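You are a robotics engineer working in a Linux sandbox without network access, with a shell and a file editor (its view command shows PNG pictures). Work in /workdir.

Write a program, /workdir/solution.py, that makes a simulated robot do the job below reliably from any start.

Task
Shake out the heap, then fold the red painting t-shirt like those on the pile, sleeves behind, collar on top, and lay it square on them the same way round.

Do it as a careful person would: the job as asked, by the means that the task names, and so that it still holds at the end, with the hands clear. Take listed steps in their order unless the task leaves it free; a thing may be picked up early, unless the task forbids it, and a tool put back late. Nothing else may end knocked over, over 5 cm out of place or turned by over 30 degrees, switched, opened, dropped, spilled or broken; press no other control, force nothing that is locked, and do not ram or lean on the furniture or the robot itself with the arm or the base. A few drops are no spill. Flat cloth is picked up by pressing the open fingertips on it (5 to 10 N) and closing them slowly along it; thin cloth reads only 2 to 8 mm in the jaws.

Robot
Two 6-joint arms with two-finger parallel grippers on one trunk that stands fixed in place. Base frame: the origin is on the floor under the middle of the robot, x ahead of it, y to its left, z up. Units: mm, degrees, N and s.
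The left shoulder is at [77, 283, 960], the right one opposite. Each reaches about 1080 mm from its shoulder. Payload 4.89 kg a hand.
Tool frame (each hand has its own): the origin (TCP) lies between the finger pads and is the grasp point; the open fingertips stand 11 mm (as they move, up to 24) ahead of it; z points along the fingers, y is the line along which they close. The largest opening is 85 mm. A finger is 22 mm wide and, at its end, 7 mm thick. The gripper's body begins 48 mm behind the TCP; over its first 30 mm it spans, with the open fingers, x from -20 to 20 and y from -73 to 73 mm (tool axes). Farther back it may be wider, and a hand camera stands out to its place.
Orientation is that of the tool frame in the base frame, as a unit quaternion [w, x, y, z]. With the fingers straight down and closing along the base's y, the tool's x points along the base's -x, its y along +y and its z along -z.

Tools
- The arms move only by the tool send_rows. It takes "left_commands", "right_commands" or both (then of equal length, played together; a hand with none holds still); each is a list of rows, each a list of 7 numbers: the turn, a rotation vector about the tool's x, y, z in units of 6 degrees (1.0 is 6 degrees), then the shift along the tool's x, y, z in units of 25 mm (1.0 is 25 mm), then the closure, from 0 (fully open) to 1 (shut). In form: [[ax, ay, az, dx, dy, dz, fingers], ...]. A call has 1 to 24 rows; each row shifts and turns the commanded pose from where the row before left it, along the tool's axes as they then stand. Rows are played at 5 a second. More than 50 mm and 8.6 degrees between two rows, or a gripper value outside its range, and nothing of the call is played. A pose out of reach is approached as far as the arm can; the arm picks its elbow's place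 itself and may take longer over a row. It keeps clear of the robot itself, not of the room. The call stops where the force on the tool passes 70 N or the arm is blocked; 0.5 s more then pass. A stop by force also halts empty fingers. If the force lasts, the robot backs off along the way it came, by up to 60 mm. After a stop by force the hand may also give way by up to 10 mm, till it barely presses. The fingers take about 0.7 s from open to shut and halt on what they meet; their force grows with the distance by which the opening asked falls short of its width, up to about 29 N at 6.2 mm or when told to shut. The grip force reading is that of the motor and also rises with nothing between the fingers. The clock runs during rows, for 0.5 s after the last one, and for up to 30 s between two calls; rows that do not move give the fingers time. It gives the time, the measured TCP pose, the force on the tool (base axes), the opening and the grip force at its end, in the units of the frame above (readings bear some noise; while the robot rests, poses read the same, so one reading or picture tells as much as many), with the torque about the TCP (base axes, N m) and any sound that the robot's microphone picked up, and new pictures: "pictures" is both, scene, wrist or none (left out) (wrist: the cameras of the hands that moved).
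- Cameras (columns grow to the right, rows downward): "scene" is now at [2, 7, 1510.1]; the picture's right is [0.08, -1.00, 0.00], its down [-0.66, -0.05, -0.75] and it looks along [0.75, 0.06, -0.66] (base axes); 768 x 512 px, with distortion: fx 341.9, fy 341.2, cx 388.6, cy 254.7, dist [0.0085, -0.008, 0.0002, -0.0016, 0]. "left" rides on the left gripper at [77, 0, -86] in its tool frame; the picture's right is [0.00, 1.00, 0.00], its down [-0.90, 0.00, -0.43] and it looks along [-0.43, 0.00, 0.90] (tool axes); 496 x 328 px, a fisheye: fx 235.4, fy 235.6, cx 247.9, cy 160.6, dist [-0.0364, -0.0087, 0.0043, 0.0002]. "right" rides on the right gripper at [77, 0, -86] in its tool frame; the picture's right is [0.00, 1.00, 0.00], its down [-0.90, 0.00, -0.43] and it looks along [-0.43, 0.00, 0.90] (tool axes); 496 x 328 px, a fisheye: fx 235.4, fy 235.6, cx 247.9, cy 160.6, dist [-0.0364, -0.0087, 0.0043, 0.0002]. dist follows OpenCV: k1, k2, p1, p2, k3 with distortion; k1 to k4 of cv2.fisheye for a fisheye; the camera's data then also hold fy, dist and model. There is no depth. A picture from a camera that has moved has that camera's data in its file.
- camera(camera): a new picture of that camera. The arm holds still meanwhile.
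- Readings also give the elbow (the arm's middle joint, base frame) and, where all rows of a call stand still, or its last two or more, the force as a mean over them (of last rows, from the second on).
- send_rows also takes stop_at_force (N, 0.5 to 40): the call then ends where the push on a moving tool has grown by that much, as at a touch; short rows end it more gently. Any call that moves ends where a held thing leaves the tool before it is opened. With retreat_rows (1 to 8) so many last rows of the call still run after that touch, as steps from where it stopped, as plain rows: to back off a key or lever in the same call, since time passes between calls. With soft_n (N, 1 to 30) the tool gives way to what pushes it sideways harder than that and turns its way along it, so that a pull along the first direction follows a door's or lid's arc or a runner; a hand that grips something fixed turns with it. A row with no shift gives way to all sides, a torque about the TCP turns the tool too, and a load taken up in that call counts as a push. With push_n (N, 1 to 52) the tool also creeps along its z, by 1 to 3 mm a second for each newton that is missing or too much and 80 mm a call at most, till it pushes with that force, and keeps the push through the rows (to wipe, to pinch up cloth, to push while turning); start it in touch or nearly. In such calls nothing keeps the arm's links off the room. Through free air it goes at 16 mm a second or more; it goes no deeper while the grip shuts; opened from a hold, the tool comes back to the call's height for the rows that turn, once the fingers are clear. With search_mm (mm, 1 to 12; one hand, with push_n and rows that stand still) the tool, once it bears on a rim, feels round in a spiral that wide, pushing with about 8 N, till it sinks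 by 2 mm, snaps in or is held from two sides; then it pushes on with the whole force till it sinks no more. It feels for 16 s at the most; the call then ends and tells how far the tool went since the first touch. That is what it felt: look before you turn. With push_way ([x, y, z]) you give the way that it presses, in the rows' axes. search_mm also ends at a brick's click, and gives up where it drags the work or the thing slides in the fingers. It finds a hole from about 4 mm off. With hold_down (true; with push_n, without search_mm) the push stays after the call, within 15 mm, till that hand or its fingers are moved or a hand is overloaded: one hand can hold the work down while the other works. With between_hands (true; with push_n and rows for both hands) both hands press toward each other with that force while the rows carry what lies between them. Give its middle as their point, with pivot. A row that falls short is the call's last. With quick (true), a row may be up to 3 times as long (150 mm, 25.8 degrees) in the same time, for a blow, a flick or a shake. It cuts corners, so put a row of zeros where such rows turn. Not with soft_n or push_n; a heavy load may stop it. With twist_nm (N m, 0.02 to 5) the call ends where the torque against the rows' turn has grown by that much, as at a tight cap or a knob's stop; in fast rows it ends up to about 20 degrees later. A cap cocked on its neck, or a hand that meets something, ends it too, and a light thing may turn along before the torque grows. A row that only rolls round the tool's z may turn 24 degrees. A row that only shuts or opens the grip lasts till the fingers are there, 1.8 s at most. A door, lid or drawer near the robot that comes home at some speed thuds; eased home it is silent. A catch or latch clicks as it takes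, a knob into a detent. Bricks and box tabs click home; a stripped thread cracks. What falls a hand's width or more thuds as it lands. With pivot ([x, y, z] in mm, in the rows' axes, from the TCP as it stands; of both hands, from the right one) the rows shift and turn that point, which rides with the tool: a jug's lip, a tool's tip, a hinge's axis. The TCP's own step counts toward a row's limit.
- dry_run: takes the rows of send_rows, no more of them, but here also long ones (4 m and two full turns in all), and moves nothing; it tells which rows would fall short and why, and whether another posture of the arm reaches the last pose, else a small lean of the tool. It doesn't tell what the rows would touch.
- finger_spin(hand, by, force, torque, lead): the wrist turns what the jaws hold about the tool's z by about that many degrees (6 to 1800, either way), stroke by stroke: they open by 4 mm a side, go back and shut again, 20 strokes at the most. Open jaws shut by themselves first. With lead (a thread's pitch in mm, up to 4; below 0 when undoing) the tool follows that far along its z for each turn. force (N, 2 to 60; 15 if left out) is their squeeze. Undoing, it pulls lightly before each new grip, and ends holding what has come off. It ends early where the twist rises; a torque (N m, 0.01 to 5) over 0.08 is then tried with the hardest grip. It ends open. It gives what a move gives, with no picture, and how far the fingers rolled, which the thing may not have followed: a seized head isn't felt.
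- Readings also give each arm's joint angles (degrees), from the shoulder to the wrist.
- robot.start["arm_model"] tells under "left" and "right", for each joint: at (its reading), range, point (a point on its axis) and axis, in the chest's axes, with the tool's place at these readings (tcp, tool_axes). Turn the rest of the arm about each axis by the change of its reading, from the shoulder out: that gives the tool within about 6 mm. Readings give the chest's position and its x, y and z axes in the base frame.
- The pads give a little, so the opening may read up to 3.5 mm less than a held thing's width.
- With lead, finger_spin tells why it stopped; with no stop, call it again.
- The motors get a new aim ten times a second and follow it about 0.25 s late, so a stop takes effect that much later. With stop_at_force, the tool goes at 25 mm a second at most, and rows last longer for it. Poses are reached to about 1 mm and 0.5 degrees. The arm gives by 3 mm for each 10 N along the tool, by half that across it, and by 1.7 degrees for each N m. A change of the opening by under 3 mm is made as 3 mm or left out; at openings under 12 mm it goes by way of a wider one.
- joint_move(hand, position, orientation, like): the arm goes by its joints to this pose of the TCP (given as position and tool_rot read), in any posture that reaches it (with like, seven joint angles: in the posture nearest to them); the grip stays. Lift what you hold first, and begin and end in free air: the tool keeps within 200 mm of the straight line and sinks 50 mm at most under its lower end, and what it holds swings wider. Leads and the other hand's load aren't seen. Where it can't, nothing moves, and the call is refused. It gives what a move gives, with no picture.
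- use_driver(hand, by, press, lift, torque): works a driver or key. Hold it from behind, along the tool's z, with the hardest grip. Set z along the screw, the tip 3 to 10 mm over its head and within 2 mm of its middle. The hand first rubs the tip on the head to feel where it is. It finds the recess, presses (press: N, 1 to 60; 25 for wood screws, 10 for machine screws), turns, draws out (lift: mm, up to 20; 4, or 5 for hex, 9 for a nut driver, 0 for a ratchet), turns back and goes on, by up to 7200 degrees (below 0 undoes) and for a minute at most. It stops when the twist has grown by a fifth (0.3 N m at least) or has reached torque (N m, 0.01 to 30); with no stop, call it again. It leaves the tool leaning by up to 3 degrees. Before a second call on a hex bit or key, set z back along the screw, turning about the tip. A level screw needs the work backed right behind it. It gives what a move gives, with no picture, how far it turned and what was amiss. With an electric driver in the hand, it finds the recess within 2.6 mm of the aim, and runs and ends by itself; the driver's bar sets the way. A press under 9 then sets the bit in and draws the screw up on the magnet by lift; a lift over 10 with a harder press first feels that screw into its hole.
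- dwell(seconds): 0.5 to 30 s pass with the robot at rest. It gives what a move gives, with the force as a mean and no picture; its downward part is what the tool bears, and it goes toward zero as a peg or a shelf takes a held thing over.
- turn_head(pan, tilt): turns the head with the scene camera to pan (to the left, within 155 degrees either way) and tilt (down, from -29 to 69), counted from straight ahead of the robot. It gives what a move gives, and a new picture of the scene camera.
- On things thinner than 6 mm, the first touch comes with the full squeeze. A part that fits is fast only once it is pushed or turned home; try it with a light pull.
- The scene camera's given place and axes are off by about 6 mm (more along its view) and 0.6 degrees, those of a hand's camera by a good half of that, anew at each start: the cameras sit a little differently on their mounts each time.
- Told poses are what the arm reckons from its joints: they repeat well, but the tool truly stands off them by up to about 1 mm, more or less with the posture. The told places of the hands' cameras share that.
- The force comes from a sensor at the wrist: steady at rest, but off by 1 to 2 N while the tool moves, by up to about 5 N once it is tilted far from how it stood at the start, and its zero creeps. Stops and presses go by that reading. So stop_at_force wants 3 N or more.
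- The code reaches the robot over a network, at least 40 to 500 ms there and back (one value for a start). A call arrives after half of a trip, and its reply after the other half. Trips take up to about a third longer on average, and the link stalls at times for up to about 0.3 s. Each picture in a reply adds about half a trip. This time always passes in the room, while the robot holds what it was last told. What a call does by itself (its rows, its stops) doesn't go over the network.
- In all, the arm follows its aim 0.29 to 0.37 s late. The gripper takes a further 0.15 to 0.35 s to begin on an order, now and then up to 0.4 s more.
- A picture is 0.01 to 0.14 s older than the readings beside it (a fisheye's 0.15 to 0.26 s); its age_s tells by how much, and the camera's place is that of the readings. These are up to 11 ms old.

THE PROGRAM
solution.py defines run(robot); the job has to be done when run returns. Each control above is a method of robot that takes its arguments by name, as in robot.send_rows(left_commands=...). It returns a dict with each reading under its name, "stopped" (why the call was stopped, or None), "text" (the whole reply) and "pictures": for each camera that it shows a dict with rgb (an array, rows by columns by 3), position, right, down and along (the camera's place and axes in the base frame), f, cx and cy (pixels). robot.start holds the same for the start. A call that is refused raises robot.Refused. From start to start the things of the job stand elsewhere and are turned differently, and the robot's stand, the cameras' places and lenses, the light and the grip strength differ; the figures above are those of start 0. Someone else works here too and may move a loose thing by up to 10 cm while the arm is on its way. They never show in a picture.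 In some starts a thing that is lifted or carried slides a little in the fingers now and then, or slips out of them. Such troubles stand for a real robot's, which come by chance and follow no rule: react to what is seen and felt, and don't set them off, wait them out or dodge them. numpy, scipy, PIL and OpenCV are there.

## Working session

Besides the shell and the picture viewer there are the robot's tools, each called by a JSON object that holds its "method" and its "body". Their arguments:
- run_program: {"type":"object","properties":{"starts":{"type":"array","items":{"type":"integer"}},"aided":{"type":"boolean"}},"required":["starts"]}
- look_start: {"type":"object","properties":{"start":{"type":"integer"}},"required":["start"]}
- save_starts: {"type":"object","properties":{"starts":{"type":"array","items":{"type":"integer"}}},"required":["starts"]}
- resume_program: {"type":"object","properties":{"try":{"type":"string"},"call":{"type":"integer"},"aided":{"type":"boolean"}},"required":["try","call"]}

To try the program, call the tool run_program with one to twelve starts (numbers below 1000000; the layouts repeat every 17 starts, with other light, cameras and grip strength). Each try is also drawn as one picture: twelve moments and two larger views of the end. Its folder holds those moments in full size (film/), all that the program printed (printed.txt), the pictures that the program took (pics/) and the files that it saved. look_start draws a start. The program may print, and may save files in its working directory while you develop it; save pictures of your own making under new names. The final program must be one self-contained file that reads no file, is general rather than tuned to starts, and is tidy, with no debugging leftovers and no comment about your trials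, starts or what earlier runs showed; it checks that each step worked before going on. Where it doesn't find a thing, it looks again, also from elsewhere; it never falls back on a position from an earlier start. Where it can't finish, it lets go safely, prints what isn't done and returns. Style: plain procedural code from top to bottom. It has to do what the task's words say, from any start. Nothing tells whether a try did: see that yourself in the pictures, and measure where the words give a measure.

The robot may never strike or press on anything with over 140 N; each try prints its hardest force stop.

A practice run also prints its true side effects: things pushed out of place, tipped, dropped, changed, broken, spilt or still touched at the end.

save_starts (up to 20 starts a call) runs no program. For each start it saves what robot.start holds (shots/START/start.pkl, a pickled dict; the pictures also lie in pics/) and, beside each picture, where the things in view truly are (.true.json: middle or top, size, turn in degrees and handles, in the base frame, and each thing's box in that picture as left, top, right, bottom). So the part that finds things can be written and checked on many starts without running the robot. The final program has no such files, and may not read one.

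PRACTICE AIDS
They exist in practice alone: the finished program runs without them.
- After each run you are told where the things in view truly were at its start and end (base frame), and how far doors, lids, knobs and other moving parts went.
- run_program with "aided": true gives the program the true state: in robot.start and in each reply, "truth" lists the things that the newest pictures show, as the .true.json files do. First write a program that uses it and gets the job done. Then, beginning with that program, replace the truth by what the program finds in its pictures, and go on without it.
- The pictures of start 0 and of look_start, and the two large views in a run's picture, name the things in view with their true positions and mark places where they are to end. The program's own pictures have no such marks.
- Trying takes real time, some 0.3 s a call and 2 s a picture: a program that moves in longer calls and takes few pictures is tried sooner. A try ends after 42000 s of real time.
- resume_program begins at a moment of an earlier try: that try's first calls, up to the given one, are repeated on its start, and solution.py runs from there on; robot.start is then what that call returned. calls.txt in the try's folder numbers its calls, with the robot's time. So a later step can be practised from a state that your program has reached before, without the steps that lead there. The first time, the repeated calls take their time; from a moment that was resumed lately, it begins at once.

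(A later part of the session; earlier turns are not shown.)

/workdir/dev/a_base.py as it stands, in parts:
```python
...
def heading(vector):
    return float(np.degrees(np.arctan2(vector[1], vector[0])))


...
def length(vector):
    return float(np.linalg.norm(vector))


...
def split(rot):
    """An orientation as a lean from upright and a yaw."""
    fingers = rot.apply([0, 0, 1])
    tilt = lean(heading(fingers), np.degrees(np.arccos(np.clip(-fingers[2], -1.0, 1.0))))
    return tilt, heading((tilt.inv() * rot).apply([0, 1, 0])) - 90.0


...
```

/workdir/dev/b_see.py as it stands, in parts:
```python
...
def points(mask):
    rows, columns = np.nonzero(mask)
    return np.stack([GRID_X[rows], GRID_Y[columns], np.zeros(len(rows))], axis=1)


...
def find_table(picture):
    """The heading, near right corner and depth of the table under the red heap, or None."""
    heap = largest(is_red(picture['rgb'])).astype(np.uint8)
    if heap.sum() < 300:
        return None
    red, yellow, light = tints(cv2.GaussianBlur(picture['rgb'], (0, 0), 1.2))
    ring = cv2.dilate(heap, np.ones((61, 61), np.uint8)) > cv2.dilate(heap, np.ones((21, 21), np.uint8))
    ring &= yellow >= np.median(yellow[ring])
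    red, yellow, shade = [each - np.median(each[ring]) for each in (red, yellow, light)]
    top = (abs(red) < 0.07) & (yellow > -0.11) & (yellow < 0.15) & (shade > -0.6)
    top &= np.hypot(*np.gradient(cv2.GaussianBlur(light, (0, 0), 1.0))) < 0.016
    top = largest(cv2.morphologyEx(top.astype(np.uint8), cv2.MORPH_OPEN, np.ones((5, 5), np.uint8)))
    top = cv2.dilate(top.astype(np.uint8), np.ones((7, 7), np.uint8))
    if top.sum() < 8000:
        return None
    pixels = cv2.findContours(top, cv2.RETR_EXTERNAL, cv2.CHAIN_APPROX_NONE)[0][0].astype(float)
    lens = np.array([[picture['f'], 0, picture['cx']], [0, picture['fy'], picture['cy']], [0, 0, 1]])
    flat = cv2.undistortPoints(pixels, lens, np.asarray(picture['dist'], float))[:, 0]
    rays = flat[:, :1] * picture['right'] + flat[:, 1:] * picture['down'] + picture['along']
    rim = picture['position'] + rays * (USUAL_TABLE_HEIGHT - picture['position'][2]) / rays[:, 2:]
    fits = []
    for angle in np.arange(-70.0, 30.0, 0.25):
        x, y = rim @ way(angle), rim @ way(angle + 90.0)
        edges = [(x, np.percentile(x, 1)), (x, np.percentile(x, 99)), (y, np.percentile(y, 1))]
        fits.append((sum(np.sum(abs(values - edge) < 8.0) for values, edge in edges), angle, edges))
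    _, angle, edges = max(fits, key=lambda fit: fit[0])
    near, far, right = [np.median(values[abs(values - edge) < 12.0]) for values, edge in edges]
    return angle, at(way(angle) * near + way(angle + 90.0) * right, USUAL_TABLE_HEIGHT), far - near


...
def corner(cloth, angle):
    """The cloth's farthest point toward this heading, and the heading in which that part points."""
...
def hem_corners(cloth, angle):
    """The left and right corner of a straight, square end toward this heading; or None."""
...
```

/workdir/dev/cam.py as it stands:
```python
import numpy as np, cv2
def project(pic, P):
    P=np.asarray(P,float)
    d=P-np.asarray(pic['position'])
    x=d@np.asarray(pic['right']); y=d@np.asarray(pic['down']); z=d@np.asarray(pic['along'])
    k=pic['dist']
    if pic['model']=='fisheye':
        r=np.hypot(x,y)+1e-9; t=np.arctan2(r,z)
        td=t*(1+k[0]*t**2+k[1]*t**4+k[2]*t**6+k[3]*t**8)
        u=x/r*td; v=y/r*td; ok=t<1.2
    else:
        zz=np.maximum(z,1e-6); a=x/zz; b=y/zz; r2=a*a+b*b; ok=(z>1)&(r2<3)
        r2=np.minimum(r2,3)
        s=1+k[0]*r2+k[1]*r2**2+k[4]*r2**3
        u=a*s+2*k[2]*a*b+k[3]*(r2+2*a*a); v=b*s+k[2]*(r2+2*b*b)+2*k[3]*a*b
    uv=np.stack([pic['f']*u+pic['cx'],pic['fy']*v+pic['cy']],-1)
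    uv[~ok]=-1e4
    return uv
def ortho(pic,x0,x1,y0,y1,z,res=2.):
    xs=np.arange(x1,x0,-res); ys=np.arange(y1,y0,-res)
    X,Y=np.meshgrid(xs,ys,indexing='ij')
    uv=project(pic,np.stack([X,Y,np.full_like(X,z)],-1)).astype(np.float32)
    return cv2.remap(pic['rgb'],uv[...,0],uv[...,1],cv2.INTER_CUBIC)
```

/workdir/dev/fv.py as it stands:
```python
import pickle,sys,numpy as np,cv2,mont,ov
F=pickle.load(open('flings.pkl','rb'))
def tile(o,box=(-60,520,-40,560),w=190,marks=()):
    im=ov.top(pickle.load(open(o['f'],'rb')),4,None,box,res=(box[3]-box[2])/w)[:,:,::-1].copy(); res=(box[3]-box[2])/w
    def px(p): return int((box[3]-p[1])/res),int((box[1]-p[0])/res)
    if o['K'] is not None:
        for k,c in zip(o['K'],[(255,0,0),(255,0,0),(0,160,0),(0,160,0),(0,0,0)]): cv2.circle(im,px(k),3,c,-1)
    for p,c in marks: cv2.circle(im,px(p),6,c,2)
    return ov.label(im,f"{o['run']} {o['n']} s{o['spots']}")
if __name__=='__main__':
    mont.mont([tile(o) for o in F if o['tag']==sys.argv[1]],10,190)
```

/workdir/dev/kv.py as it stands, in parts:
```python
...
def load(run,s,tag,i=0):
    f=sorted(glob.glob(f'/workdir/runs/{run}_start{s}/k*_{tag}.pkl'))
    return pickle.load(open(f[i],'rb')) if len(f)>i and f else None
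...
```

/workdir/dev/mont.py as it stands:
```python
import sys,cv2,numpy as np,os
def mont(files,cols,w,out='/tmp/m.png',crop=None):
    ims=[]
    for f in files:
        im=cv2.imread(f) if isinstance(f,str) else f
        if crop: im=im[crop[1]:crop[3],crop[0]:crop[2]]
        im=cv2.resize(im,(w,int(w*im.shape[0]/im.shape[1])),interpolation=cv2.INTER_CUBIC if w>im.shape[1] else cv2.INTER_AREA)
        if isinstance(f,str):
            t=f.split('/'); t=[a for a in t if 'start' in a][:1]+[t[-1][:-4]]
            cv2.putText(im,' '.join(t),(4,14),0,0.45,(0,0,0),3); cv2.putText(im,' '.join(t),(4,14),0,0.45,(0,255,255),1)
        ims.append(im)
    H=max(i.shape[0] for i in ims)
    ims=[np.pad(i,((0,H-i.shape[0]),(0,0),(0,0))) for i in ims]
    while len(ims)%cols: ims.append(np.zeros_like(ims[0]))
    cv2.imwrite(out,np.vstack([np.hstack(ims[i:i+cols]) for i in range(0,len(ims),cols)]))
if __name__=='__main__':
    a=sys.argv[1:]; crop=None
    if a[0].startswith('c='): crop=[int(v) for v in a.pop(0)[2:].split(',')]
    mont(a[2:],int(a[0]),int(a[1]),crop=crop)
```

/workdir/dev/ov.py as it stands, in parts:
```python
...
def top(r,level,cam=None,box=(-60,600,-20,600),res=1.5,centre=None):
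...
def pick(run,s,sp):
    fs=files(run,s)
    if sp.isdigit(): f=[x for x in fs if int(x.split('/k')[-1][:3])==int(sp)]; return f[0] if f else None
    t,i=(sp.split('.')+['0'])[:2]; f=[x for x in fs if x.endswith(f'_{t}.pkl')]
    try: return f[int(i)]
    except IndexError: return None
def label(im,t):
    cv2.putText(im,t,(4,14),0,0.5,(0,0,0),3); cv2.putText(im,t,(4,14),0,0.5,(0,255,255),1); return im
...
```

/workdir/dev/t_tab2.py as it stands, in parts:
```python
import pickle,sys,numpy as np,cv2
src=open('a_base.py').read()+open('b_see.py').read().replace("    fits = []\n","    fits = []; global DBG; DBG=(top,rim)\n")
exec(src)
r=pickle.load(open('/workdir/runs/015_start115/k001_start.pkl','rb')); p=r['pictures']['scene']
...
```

View /tmp/m.png

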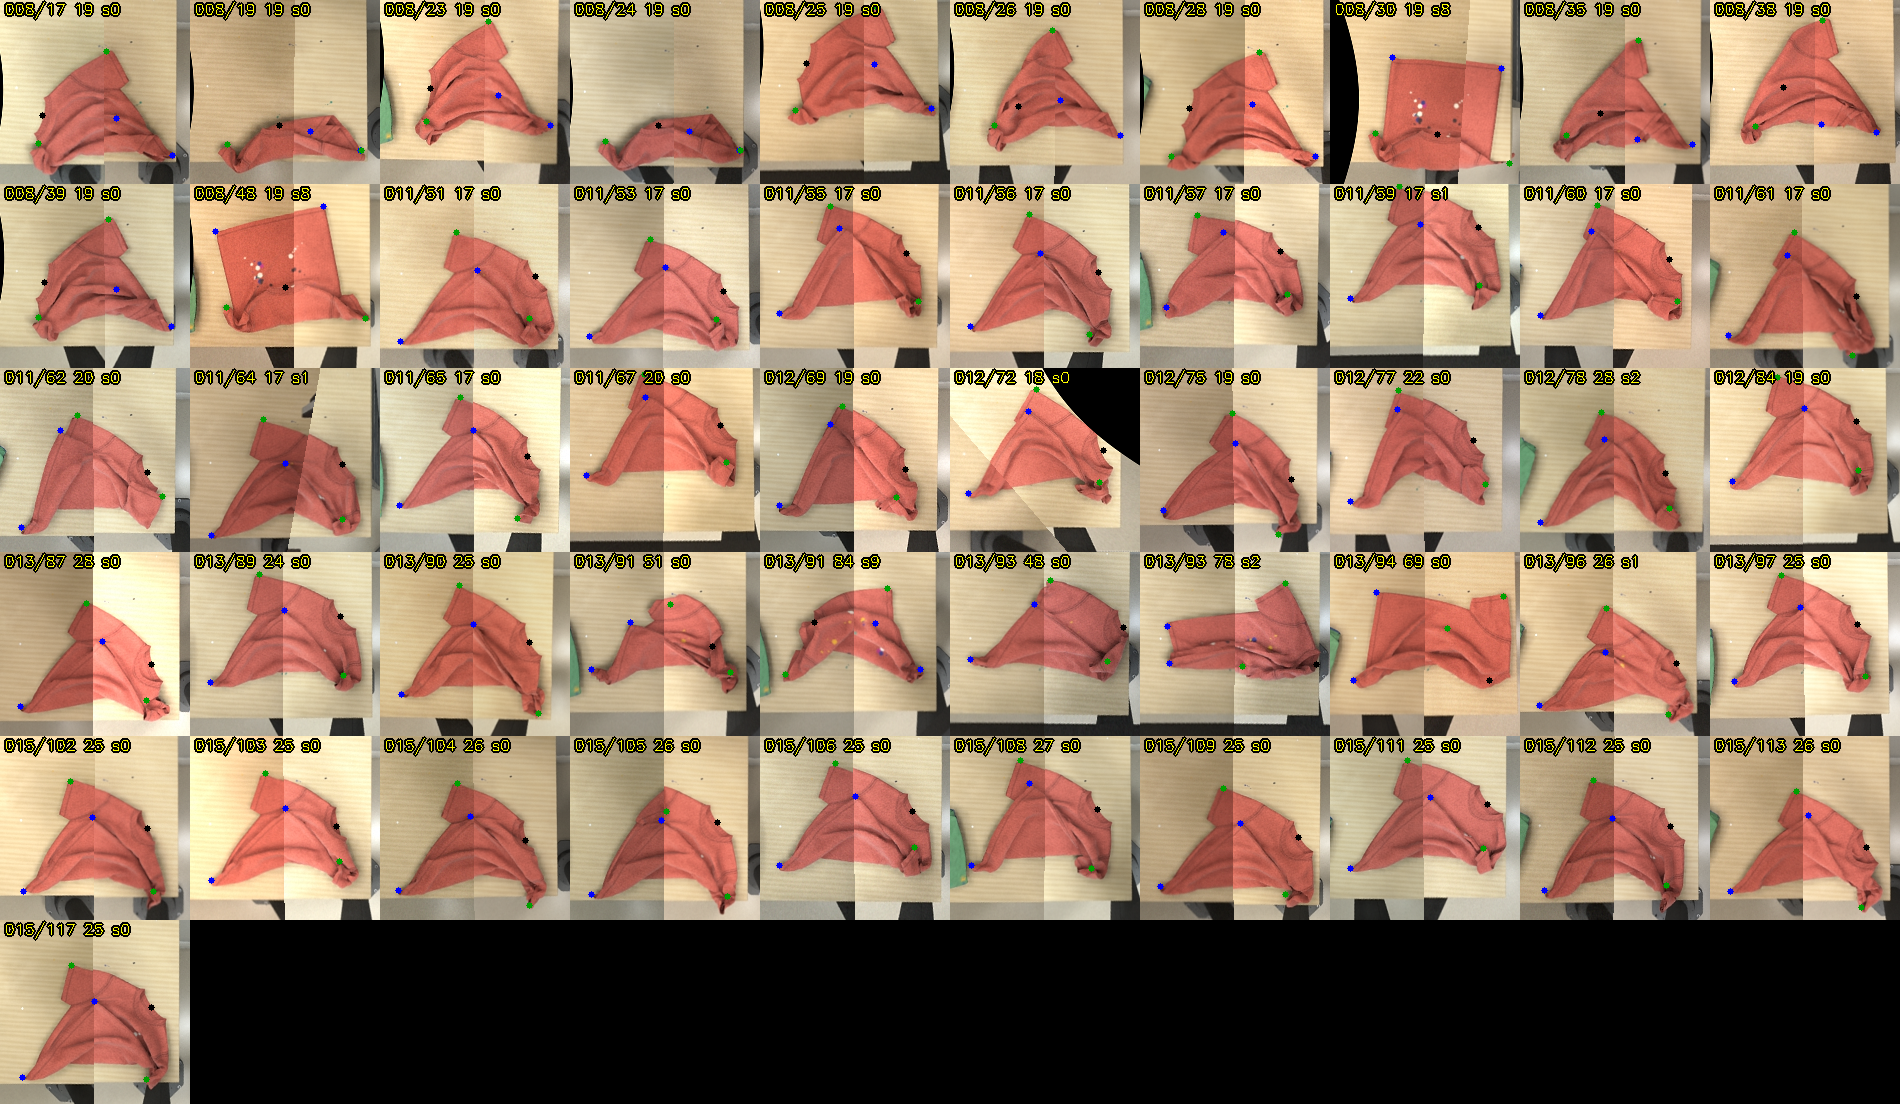

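```bash
cd /workdir/dev; cat > t_side.py <<'E'
import pickle,numpy as np,cv2
src=open('a_base.py').read()+open('b_see.py').read()
exec('\n'.join(l for l in src.split('\n') if not l.rstrip().endswith('#dev')))
for o in pickle.load(open('flings.pkl','rb')):
    if o['tag'] not in('diag','sleeves') or o['K'] is None: continue
    c=points(o['cloth']); K=o['K']; h=hem_corners(o['cloth'],0.)
    d=K[4]-K[:2].mean(0)
    l,r=corner(o['cloth'],45)[0],corner(o['cloth'],-45)[0]
    if h and o['tag']=='sleeves' and abs(heading(d))>150: print('ok',round(length(l-r)),end='; '); continue
    lo,hi=np.percentile(c[:,1],[0.2,99.8]); mid=(lo+hi)/2
    print('\n',o['run'],o['n'],o['tag'],'collar dir',round(heading(d)),'hem',bool(h),round(length(l-r)),'centroid',round(c[:,1].mean()-mid),'apex',round(corner(o['cloth'],0)[0][1]-mid),'outer',np.sum(c[:,1]>hi-120)*4//1000,np.sum(c[:,1]<lo+120)*4//1000,'area',len(c)*4//1000,end='')
E
python3 t_side.py; python3 fv.py sleeves
```

```text
 008/17 19 diag collar dir 78 hem False 202 centroid 21 apex -33 outer 20 9 area 88ok 344; 
 008/19 19 diag collar dir 75 hem False 397 centroid -8 apex -125 outer 8 11 area 44
 008/19 24 sleeves collar dir 55 hem False 212 centroid -8 apex -96 outer 20 25 area 94ok 345; 
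 008/23 19 diag collar dir 77 hem False 150 centroid 13 apex -30 outer 17 10 area 82ok 347; 
 008/24 19 diag collar dir 75 hem False 385 centroid -13 apex -121 outer 8 12 area 46
 008/24 24 sleeves collar dir 64 hem False 248 centroid -4 apex -85 outer 23 25 area 97ok 347; 
 008/25 19 diag collar dir 76 hem False 248 centroid 25 apex -47 outer 22 9 area 89ok 339; 
 008/26 19 diag collar dir 81 hem False 66 centroid 10 apex -24 outer 13 9 area 72ok 342; 
 008/28 19 diag collar dir 77 hem False 245 centroid 7 apex -65 outer 14 9 area 85ok 341; 
 008/30 19 diag collar dir 173 hem True 354 centroid -17 apex 124 outer 22 34 area 126
 008/35 19 diag collar dir 66 hem False 110 centroid -2 apex -65 outer 13 10 area 77ok 349; 
 008/38 19 diag collar dir 58 hem False 119 centroid 8 apex -54 outer 17 12 area 84ok 315; 
 008/39 19 diag collar dir 76 hem False 256 centroid 9 apex -45 outer 17 11 area 84ok 325; 
 008/48 19 diag collar dir -167 hem True 339 centroid 28 apex -92 outer 34 13 area 123
 011/51 17 diag collar dir -73 hem False 244 centroid -22 apex 73 outer 11 24 area 97ok 343; 
 011/53 17 diag collar dir -84 hem False 250 centroid -28 apex 48 outer 10 24 area 88ok 339; 
 011/55 17 diag collar dir -80 hem False 247 centroid -11 apex 85 outer 12 20 area 92ok 326; 
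 011/56 17 diag collar dir -79 hem False 246 centroid -19 apex 50 outer 12 23 area 89ok 347; 
 011/57 17 diag collar dir -78 hem False 243 centroid -3 apex 108 outer 20 22 area 90ok 337; 
 011/59 17 diag collar dir -70 hem False 244 centroid -20 apex 72 outer 13 26 area 98ok 308; 
 011/60 17 diag collar dir -82 hem False 247 centroid -20 apex 45 outer 12 24 area 91ok 348; 
 011/61 17 diag collar dir -91 hem False 224 centroid -22 apex 37 outer 10 22 area 89ok 330; 
 011/62 20 diag collar dir -86 hem False 249 centroid 1 apex 64 outer 19 19 area 89ok 348; 
 011/64 17 diag collar dir -70 hem False 251 centroid -21 apex 76 outer 13 27 area 98ok 319; 
 011/65 17 diag collar dir -82 hem False 247 centroid -24 apex 36 outer 11 24 area 83ok 347; 
 011/67 20 diag collar dir -84 hem False 259 centroid -22 apex 60 outer 11 23 area 93ok 347; 
 012/69 19 diag collar dir -92 hem False 226 centroid -15 apex 40 outer 12 21 area 86ok 334; 
 012/72 18 diag collar dir -89 hem False 224 centroid -21 apex 22 outer 11 21 area 82
 012/75 19 diag collar dir -91 hem False 168 centroid -21 apex 11 outer 13 23 area 85ok 341; 
 012/77 22 diag collar dir -82 hem False 255 centroid 0 apex 95 outer 20 20 area 91ok 352; 
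 012/78 28 diag collar dir -86 hem False 212 centroid -6 apex 55 outer 13 17 area 83ok 343; 
 012/84 19 diag collar dir -75 hem False 248 centroid -22 apex 82 outer 12 26 area 97ok 362; 
 013/87 28 diag collar dir -84 hem False 226 centroid -5 apex 44 outer 11 15 area 89ok 352; 
 013/89 24 diag collar dir -72 hem False 251 centroid -18 apex 88 outer 13 25 area 98ok 348; 
 013/90 25 diag collar dir -80 hem False 243 centroid -15 apex 64 outer 13 22 area 92ok 343; 
 013/91 51 diag collar dir -91 hem False 223 centroid -19 apex -39 outer 9 14 area 69
 013/91 60 sleeves collar dir -75 hem False 127 centroid -25 apex -38 outer 19 33 area 115
 013/91 68 sleeves collar dir -78 hem True 420 centroid -17 apex -53 outer 27 37 area 159
 013/91 84 diag collar dir 74 hem False 302 centroid 1 apex -79 outer 15 13 area 68ok 325; 
 013/93 48 diag collar dir -88 hem False 237 centroid -44 apex -6 outer 6 23 area 85
 013/93 78 diag collar dir -98 hem True 390 centroid -18 apex -120 outer 16 22 area 89
 013/94 69 diag collar dir -110 hem True 413 centroid -20 apex 159 outer 22 32 area 110
 013/94 86 sleeves collar dir -105 hem True 415 centroid -9 apex -193 outer 31 37 area 127
 013/96 26 diag collar dir -82 hem False 253 centroid -18 apex 41 outer 9 18 area 85ok 355; 
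 013/97 25 diag collar dir -77 hem False 241 centroid -13 apex 80 outer 14 23 area 91ok 353; 
 015/102 25 diag collar dir -74 hem False 249 centroid -20 apex 74 outer 13 26 area 93ok 347; 
 015/103 25 diag collar dir -78 hem False 248 centroid -14 apex 64 outer 12 20 area 87ok 349; 
 015/104 26 diag collar dir -82 hem False 243 centroid -12 apex 62 outer 11 19 area 86ok 345; 
 015/105 26 diag collar dir -69 hem False 194 centroid -22 apex 11 outer 15 27 area 96
 015/105 33 sleeves collar dir -94 hem True 388 centroid -27 apex -136 outer 20 37 area 119
 015/105 48 sleeves collar dir -105 hem True 398 centroid -7 apex -185 outer 30 35 area 124
 015/105 63 sleeves collar dir -104 hem True 400 centroid 1 apex -167 outer 34 34 area 129
 015/106 25 diag collar dir -78 hem False 251 centroid -24 apex 64 outer 10 24 area 95ok 350; 
 015/108 27 diag collar dir -81 hem False 246 centroid -22 apex 70 outer 13 27 area 90ok 320; 
 015/109 25 diag collar dir -80 hem False 251 centroid -34 apex 41 outer 8 25 area 97ok 351; 
 015/111 25 diag collar dir -73 hem False 244 centroid -23 apex 71 outer 11 24 area 98ok 292; ok 340; 
 015/112 25 diag collar dir -73 hem False 252 centroid -15 apex 79 outer 18 28 area 100ok 349; 
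 015/113 26 diag collar dir -86 hem False 249 centroid -22 apex 44 outer 10 21 area 82ok 339; 
 015/117 25 diag collar dir -71 hem False 245 centroid -17 apex 87 outer 14 24 area 97ok 346; 
```

View /tmp/m.png

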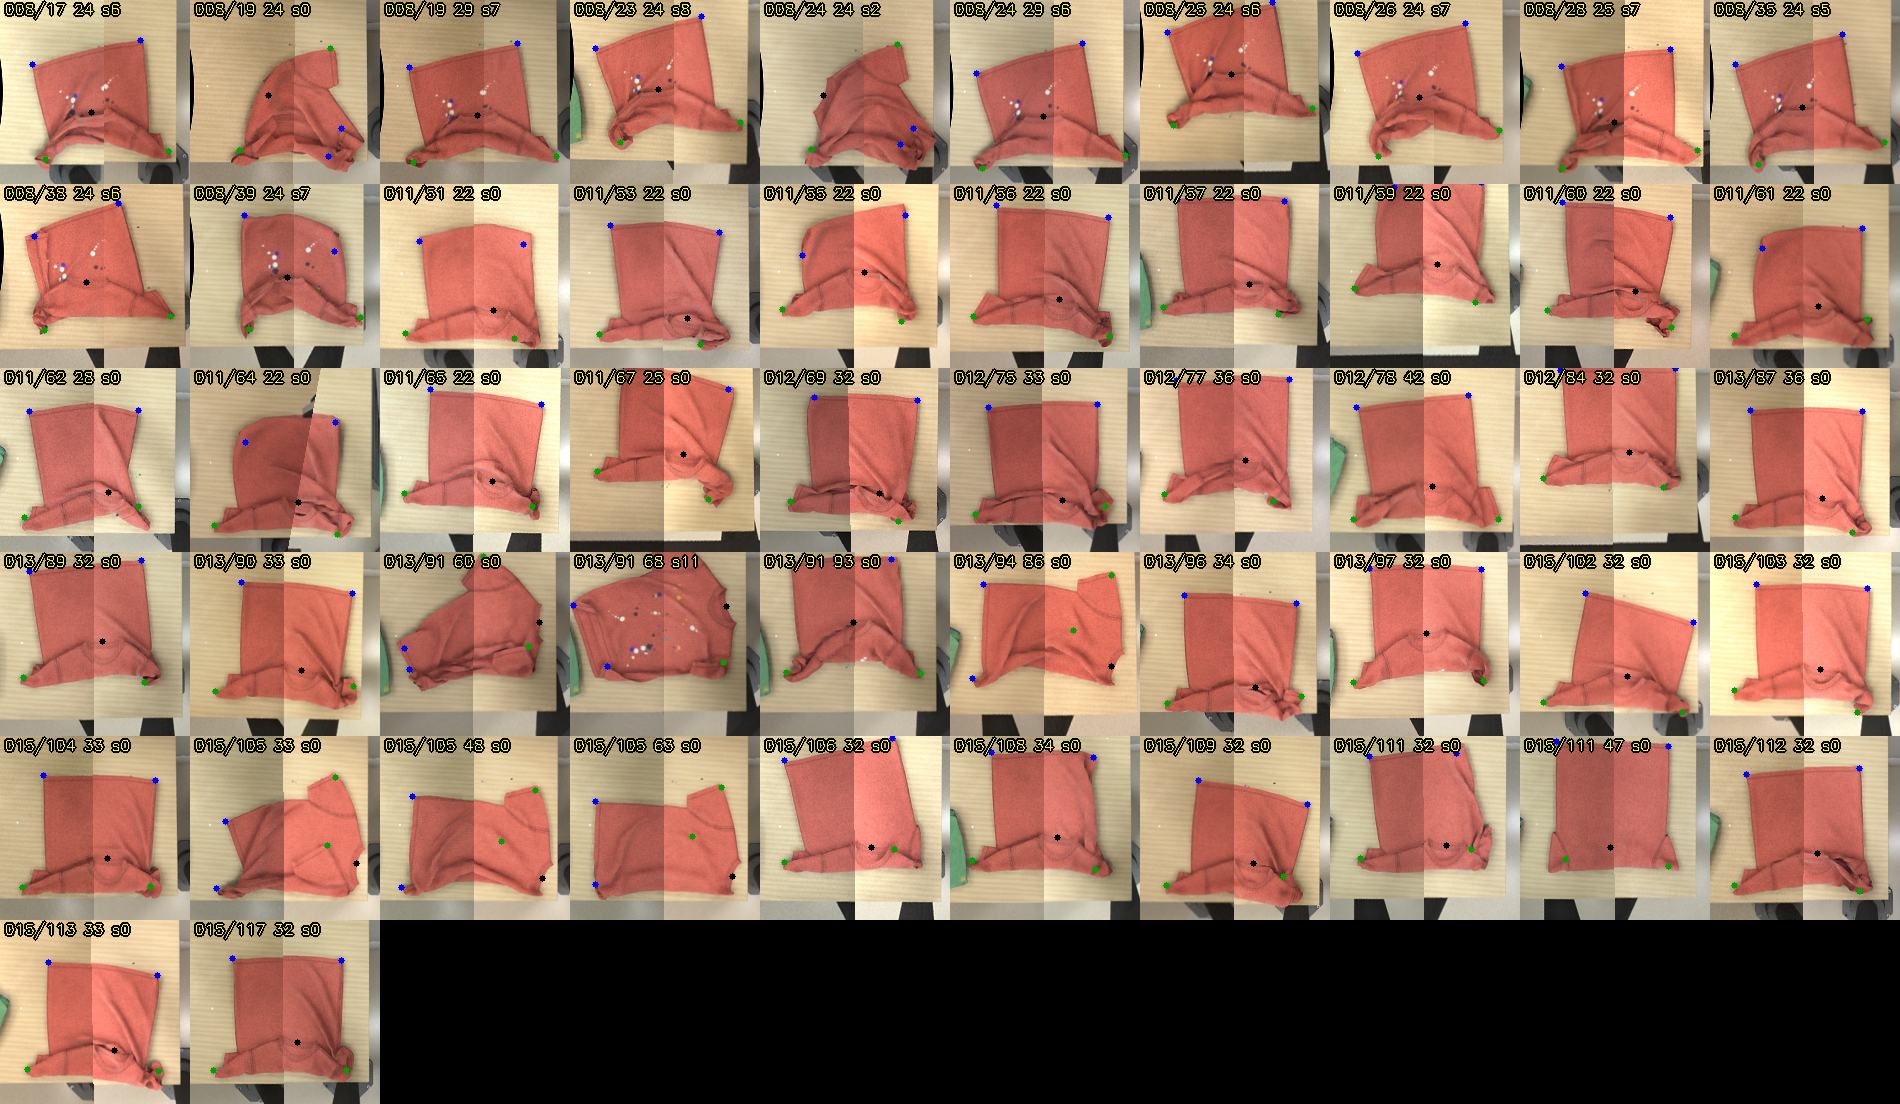

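```bash
cd /workdir/dev; python3 - <<'E'
import ov,mont,pickle,cv2,glob,re,numpy as np
ims=[]
for tag,lev in (('strip',8),('half',16)):
  for s in (102,104,105,108,109,111,113,103,106,112):
    if s==105: continue
    L=open(f'/workdir/runs/015_start{s}/log.txt').read()
    n=int(re.findall(r'#(\d+)',L[:L.index('shape '+('strip' if tag=='strip' else 'packet'))])[-1])
    m=re.search(r'shape strip \[(.*?)\] (\S+)',L); o=np.array(m.group(1).split(),float); a=np.radians(float(m.group(2)))
    c=o+np.array([np.cos(a),np.sin(a)])*(235 if tag=='strip' else 380)
    h=290 if tag=='strip' else 190
    im=ov.top(pickle.load(open(ov.pick('015',s,str(n)),'rb')),lev,None,(c[0]-h,c[0]+h,c[1]-175,c[1]+175),res=350/210)[:,:,::-1].copy()
    ims.append(ov.label(im[:,:210],f'{s}'))
cv2.imwrite('/tmp/m.png',np.vstack([np.hstack([cv2.resize(i,(210,348)) for i in ims[:9]]),np.hstack([cv2.resize(i,(210,228)) for i in ims[9:]])]))
E
cd ../runs; for s in 102 104 108 109 111 113; do grep -A2 "^shape strip" 015_start$s/log.txt | cut -c1-170; done; ls /workdir/shots | wc -l
```

```text
shape strip [ 75. 326.] -16.7 len 465 
     L [104, 106, 105, 106, 104, 104, 104, 103, 103, 104, 105, 105, 105, 106, 106, 105, 104, 108, 99, 99, 108, 111] 
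     R [-101, -103, -103, -104, -105, -105, -105, -105, -105, -104, -105, -105, -106, -106, -107, -106, -106, -104, -103, -101, -98, -96]
shape strip [107. 269.] -3.0 len 471 
     L [107, 108, 109, 107, 107, 106, 107, 108, 107, 108, 109, 110, 111, 110, 111, 110, 107, 108, 109, 108, 105, 111, 112] 
     R [-102, -103, -104, -107, -106, -107, -106, -107, -108, -109, -110, -111, -112, -111, -111, -110, -109, -108, -107, -106, -105, -102, -99]
shape strip [  7. 239.] -6.6 len 471 
     L [104, 104, 104, 104, 103, 103, 102, 102, 102, 102, 103, 102, 101, 101, 100, 100, 100, 99, 109, 100, 108, 116, 122] 
     R [-94, -101, -102, -101, -102, -103, -102, -102, -103, -105, -105, -105, -106, -106, -106, -106, -104, -103, -101, -100, -97, -92, -86]
shape strip [129. 274.] -8.8 len 468 
     L [101, 107, 106, 106, 106, 106, 106, 105, 105, 105, 106, 106, 107, 108, 110, 111, 112, 112, 112, 109, 106, 110, 112] 
     R [-101, -103, -104, -105, -106, -105, -106, -105, -107, -108, -108, -111, -111, -112, -112, -112, -112, -111, -110, -109, -106, -101, -100]
shape strip [160. 272.] -2.0 len 466 
     L [108, 109, 106, 106, 105, 104, 103, 103, 102, 103, 105, 104, 105, 105, 104, 103, 101, 98, 95, 100, 104, 109, 92] 
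     R [-98, -99, -101, -104, -103, -103, -104, -105, -106, -106, -107, -106, -106, -105, -104, -103, -101, -100, -97, -95, -92, -91, -89]
shape strip [ 42. 280.] -9.9 len 469 
     L [95, 108, 108, 108, 108, 106, 105, 104, 103, 104, 105, 105, 106, 106, 106, 106, 106, 107, 108, 95, 100, 104, 104] 
     R [-95, -96, -98, -99, -101, -103, -105, -106, -107, -108, -108, -109, -108, -108, -108, -107, -106, -104, -100, -96, -87, -86, -87]
17
```

View /tmp/m.png

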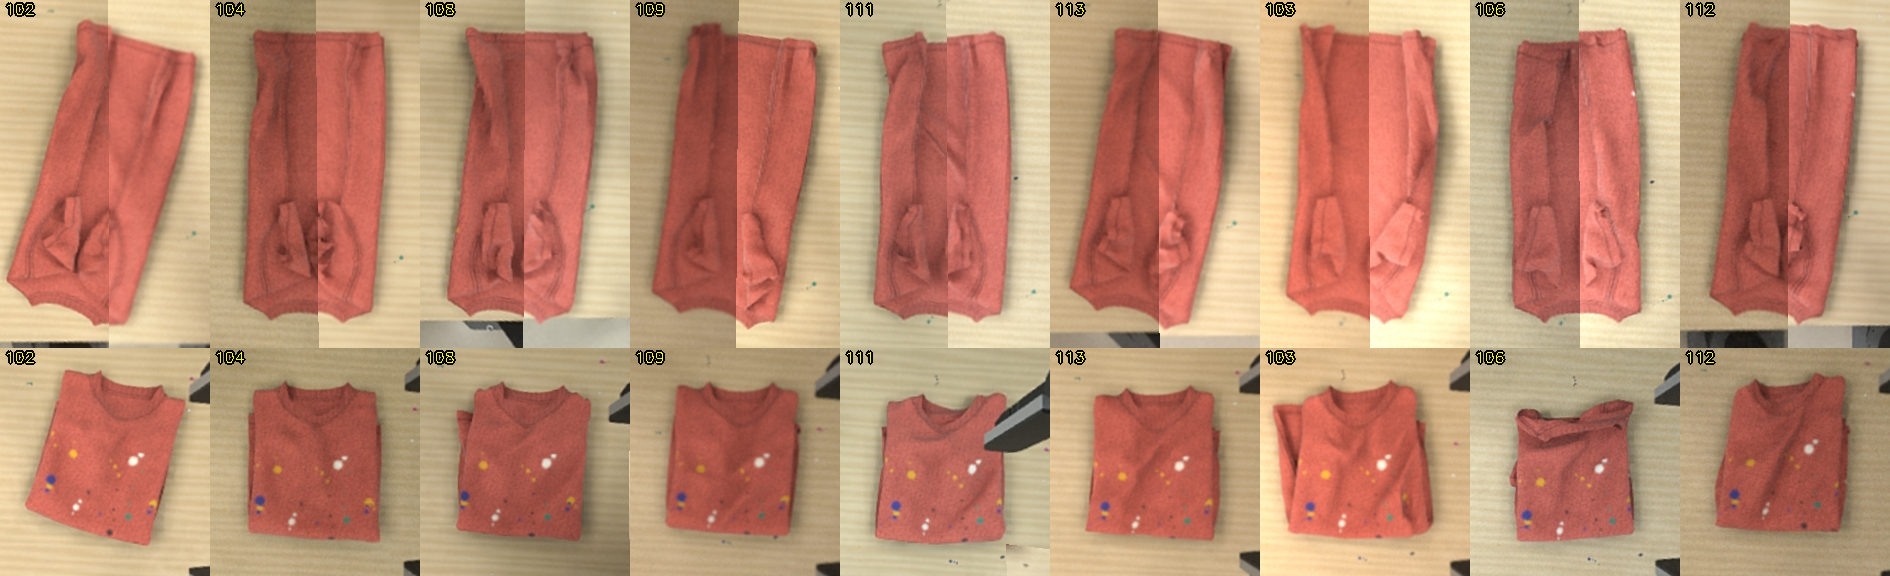

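{"method": "save_starts", "body": {"starts": [115,200,201,202,203,204,205,206,207,208,209,210,211,212,213,214,215,216,217,218]}}

```text
shots/115: start.pkl, pics/000_scene.true.json, pics/000_right.true.json, pics/000_left.true.json
shots/200: start.pkl, pics/000_scene.true.json, pics/000_right.true.json, pics/000_left.true.json
shots/201: start.pkl, pics/000_scene.true.json, pics/000_right.true.json, pics/000_left.true.json
shots/202: start.pkl, pics/000_scene.true.json, pics/000_right.true.json, pics/000_left.true.json
shots/203: start.pkl, pics/000_scene.true.json, pics/000_right.true.json, pics/000_left.true.json
shots/204: start.pkl, pics/000_scene.true.json, pics/000_right.true.json, pics/000_left.true.json
shots/205: start.pkl, pics/000_scene.true.json, pics/000_right.true.json, pics/000_left.true.json
shots/206: start.pkl, pics/000_scene.true.json, pics/000_right.true.json, pics/000_left.true.json
shots/207: start.pkl, pics/000_scene.true.json, pics/000_right.true.json, pics/000_left.true.json
shots/208: start.pkl, pics/000_scene.true.json, pics/000_right.true.json, pics/000_left.true.json
shots/209: start.pkl, pics/000_scene.true.json, pics/000_right.true.json, pics/000_left.true.json
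shots/210: start.pkl, pics/000_scene.true.json, pics/000_right.true.json, pics/000_left.true.json
shots/211: start.pkl, pics/000_scene.true.json, pics/000_right.true.json, pics/000_left.true.json
shots/212: start.pkl, pics/000_scene.true.json, pics/000_right.true.json, pics/000_left.true.json
shots/213: start.pkl, pics/000_scene.true.json, pics/000_right.true.json, pics/000_left.true.json
shots/214: start.pkl, pics/000_scene.true.json, pics/000_right.true.json, pics/000_left.true.json
shots/215: start.pkl, pics/000_scene.true.json, pics/000_right.true.json, pics/000_left.true.json
shots/216: start.pkl, pics/000_scene.true.json, pics/000_right.true.json, pics/000_left.true.json
shots/217: start.pkl, pics/000_scene.true.json, pics/000_right.true.json, pics/000_left.true.json
shots/218: start.pkl, pics/000_scene.true.json, pics/000_right.true.json, pics/000_left.true.json
```

{"method": "save_starts", "body": {"starts": [219,220,221,222,223,224,225,226,227,228,229,230,231,232,233,234,235,236,237,238]}}

```text
shots/219: start.pkl, pics/000_scene.true.json, pics/000_right.true.json, pics/000_left.true.json
shots/220: start.pkl, pics/000_scene.true.json, pics/000_right.true.json, pics/000_left.true.json
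shots/221: start.pkl, pics/000_scene.true.json, pics/000_right.true.json, pics/000_left.true.json
shots/222: start.pkl, pics/000_scene.true.json, pics/000_right.true.json, pics/000_left.true.json
shots/223: start.pkl, pics/000_scene.true.json, pics/000_right.true.json, pics/000_left.true.json
shots/224: start.pkl, pics/000_scene.true.json, pics/000_right.true.json, pics/000_left.true.json
shots/225: start.pkl, pics/000_scene.true.json, pics/000_right.true.json, pics/000_left.true.json
shots/226: start.pkl, pics/000_scene.true.json, pics/000_right.true.json, pics/000_left.true.json
shots/227: start.pkl, pics/000_scene.true.json, pics/000_right.true.json, pics/000_left.true.json
shots/228: start.pkl, pics/000_scene.true.json, pics/000_right.true.json, pics/000_left.true.json
shots/229: start.pkl, pics/000_scene.true.json, pics/000_right.true.json, pics/000_left.true.json
shots/230: start.pkl, pics/000_scene.true.json, pics/000_right.true.json, pics/000_left.true.json
shots/231: start.pkl, pics/000_scene.true.json, pics/000_right.true.json, pics/000_left.true.json
shots/232: start.pkl, pics/000_scene.true.json, pics/000_right.true.json, pics/000_left.true.json
shots/233: start.pkl, pics/000_scene.true.json, pics/000_right.true.json, pics/000_left.true.json
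shots/234: start.pkl, pics/000_scene.true.json, pics/000_right.true.json, pics/000_left.true.json
shots/235: start.pkl, pics/000_scene.true.json, pics/000_right.true.json, pics/000_left.true.json
shots/236: start.pkl, pics/000_scene.true.json, pics/000_right.true.json, pics/000_left.true.json
shots/237: start.pkl, pics/000_scene.true.json, pics/000_right.true.json, pics/000_left.true.json
shots/238: start.pkl, pics/000_scene.true.json, pics/000_right.true.json, pics/000_left.true.json
```

{"method": "save_starts", "body": {"starts": [239,240,241,242,243,244,245,246,247,248,249,250,251,252,253,254,255,256,257,258]}}

```text
shots/239: start.pkl, pics/000_scene.true.json, pics/000_right.true.json, pics/000_left.true.json
shots/240: start.pkl, pics/000_scene.true.json, pics/000_right.true.json, pics/000_left.true.json
shots/241: start.pkl, pics/000_scene.true.json, pics/000_right.true.json, pics/000_left.true.json
shots/242: start.pkl, pics/000_scene.true.json, pics/000_right.true.json, pics/000_left.true.json
shots/243: start.pkl, pics/000_scene.true.json, pics/000_right.true.json, pics/000_left.true.json
shots/244: start.pkl, pics/000_scene.true.json, pics/000_right.true.json, pics/000_left.true.json
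shots/245: start.pkl, pics/000_scene.true.json, pics/000_right.true.json, pics/000_left.true.json
shots/246: start.pkl, pics/000_scene.true.json, pics/000_right.true.json, pics/000_left.true.json
shots/247: start.pkl, pics/000_scene.true.json, pics/000_right.true.json, pics/000_left.true.json
shots/248: start.pkl, pics/000_scene.true.json, pics/000_right.true.json, pics/000_left.true.json
shots/249: start.pkl, pics/000_scene.true.json, pics/000_right.true.json, pics/000_left.true.json
shots/250: start.pkl, pics/000_scene.true.json, pics/000_right.true.json, pics/000_left.true.json
shots/251: start.pkl, pics/000_scene.true.json, pics/000_right.true.json, pics/000_left.true.json
shots/252: start.pkl, pics/000_scene.true.json, pics/000_right.true.json, pics/000_left.true.json
shots/253: start.pkl, pics/000_scene.true.json, pics/000_right.true.json, pics/000_left.true.json
shots/254: start.pkl, pics/000_scene.true.json, pics/000_right.true.json, pics/000_left.true.json
shots/255: start.pkl, pics/000_scene.true.json, pics/000_right.true.json, pics/000_left.true.json
shots/256: start.pkl, pics/000_scene.true.json, pics/000_right.true.json, pics/000_left.true.json
shots/257: start.pkl, pics/000_scene.true.json, pics/000_right.true.json, pics/000_left.true.json
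shots/258: start.pkl, pics/000_scene.true.json, pics/000_right.true.json, pics/000_left.true.json
```

{"method": "save_starts", "body": {"starts": [259,260,261,262,263,264,265,266,267,268,269,270,271,272,273,274,275,276,277,278]}}

```text
shots/259: start.pkl, pics/000_scene.true.json, pics/000_right.true.json, pics/000_left.true.json
shots/260: start.pkl, pics/000_scene.true.json, pics/000_right.true.json, pics/000_left.true.json
shots/261: start.pkl, pics/000_scene.true.json, pics/000_right.true.json, pics/000_left.true.json
shots/262: start.pkl, pics/000_scene.true.json, pics/000_right.true.json, pics/000_left.true.json
shots/263: start.pkl, pics/000_scene.true.json, pics/000_right.true.json, pics/000_left.true.json
shots/264: start.pkl, pics/000_scene.true.json, pics/000_right.true.json, pics/000_left.true.json
shots/265: start.pkl, pics/000_scene.true.json, pics/000_right.true.json, pics/000_left.true.json
shots/266: start.pkl, pics/000_scene.true.json, pics/000_right.true.json, pics/000_left.true.json
shots/267: start.pkl, pics/000_scene.true.json, pics/000_right.true.json, pics/000_left.true.json
shots/268: start.pkl, pics/000_scene.true.json, pics/000_right.true.json, pics/000_left.true.json
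shots/269: start.pkl, pics/000_scene.true.json, pics/000_right.true.json, pics/000_left.true.json
shots/270: start.pkl, pics/000_scene.true.json, pics/000_right.true.json, pics/000_left.true.json
shots/271: start.pkl, pics/000_scene.true.json, pics/000_right.true.json, pics/000_left.true.json
shots/272: start.pkl, pics/000_scene.true.json, pics/000_right.true.json, pics/000_left.true.json
shots/273: start.pkl, pics/000_scene.true.json, pics/000_right.true.json, pics/000_left.true.json
shots/274: start.pkl, pics/000_scene.true.json, pics/000_right.true.json, pics/000_left.true.json
shots/275: start.pkl, pics/000_scene.true.json, pics/000_right.true.json, pics/000_left.true.json
shots/276: start.pkl, pics/000_scene.true.json, pics/000_right.true.json, pics/000_left.true.json
shots/277: start.pkl, pics/000_scene.true.json, pics/000_right.true.json, pics/000_left.true.json
shots/278: start.pkl, pics/000_scene.true.json, pics/000_right.true.json, pics/000_left.true.json
```

```bash
cat /workdir/dev/t_tab.py; ls /workdir/shots | wc -l
```

```text
import pickle,cv2,numpy as np,sys,glob
from cam import *
exec(open('vis.py').read())
ims=[]
for s in range(17):
    d=pickle.load(open(f'../shots/{s}/start.pkl','rb'))
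    pic=d['pictures']['scene']
    (yaw,o,dep),m=find_table(pic)
    print(s,yaw,o.round(),round(dep))
    im=pic['rgb'].copy(); im[m]=im[m]//2+[0,0,120]
    ims.append(im[:,:,::-1])
import mont; mont.mont(ims,6,300)
97
```

```bash
cd /workdir/dev; cat > t_tab3.py <<'E'
import pickle,sys,glob,re,os,numpy as np,cv2,mont,time
src=open('a_base.py').read()+open('b_see.py').read().replace("    fits = []\n","    fits = []; global DBG; DBG=(top,rim)\n")
exec('\n'.join(l for l in src.split('\n') if not l.rstrip().endswith('#dev')))
P={}
for f in glob.glob('/workdir/shots/*/start.pkl'): P[int(f.split('/')[3])]=f
for f in glob.glob('/workdir/runs/*/k001_start.pkl'): P.setdefault(int(re.search(r'start(\d+)/',f)[1]),f)
R={}; ims={}
for s,f in sorted(P.items()):
    r=pickle.load(open(f,'rb'))
    if 'scene' not in r['pictures']: continue
    p=r['pictures']['scene']; DBG=None; t=find_table(p); R[s]=None if t is None else np.array([t[0],*t[1][:2],t[2]])
    im=p['rgb'][:,:,::-1].copy()
    if DBG: im[DBG[0]>0]=im[DBG[0]>0]//2+np.uint8([0,100,0])
    cv2.putText(im,str(s),(10,40),0,1.4,(0,0,255),3); ims[s]=im
bad=[]; E=[]
for k in range(17):
    ss=[s for s in R if s%17==k]; m=np.median([R[s] for s in ss if R[s] is not None],axis=0)
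    for s in ss:
        if R[s] is None: print(s,k,'None'); bad.append(s); continue
        e=R[s]-m; E.append(e)
        if abs(e[0])>2 or np.hypot(e[1],e[2])>22 or abs(e[3])>30: print(s,k,e.round()); bad.append(s)
    if '-v' in sys.argv: print(k,len(ss),m.round())
print(len(R),'starts',len(bad),'bad; 90% err',np.percentile(np.abs(E),90,axis=0).round(1),'max',np.abs(E).max(0).round(1))
if bad: mont.mont([ims[s] for s in bad[:12]],4,470)
E
python3 t_tab3.py -v
```

```text
85 0 [  0. -18.  -2. -33.]
238 0 [-0. 12.  9. 41.]
272 0 [ 0.  5. 22. 34.]
0 8 [  0. 448. -82. 783.]
86 1 [ 0.  5.  1. 50.]
273 1 [ -0.  -4.  11. 163.]
1 8 [ -0. 299. -33. 774.]
87 2 [-0.  7. -8. 31.]
2 8 [-45. 254.  50. 777.]
275 3 [ -15. -376.  491. -106.]
3 8 [-45. 248.  46. 768.]
89 4 [ 0. 10.  8. 36.]
259 4 [  0.  14. -17.   7.]
4 8 [ -0. 244. -84. 774.]
90 5 [  1.   8. -22.  12.]
209 5 [ 0.  0.  2. 49.]
260 5 [  0.  -7.  -4. -32.]
5 7 [  -0.  253. -186.  786.]
6 8 [ -45.  187. -166.  780.]
7 7 [  0. 349. -89. 777.]
8 6 [ -0. 200. -36. 775.]
9 9 [  0.  -2. -26.   3.]
94 9 [ -1. -13.  25. -13.]
9 7 [  -0.  243. -393.  777.]
10 10 [ -0.  -6.   0. -42.]
95 10 [ 0. -5.  4. 98.]
231 10 [  0.  10.  -2. -31.]
265 10 [  0.  -0.  -1. -36.]
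10 7 [  0. 442. -88. 807.]
11 7 [ -0. 343. 114. 779.]
12 12 [ 0. -9.  3. 40.]
12 6 [ -0. 249. -85. 767.]
115 13 [ -30. -635.  533. -497.]
268 13 [-1.  4. -0. 54.]
13 8 [  0. 492. 156. 776.]
252 14 [ -0. -19.   4. 111.]
14 6 [   0.  255. -140.  775.]
202 15 [ 0.  0. -0. 38.]
236 15 [  0.  10.   6. 200.]
15 7 [  0. 348. -89. 777.]
16 7 [  0. 196. -42. 768.]
123 starts 24 bad; 90% err [ 0.8 11.8 14.  37.3] max [ 30.1 634.6 532.9 497. ]
```

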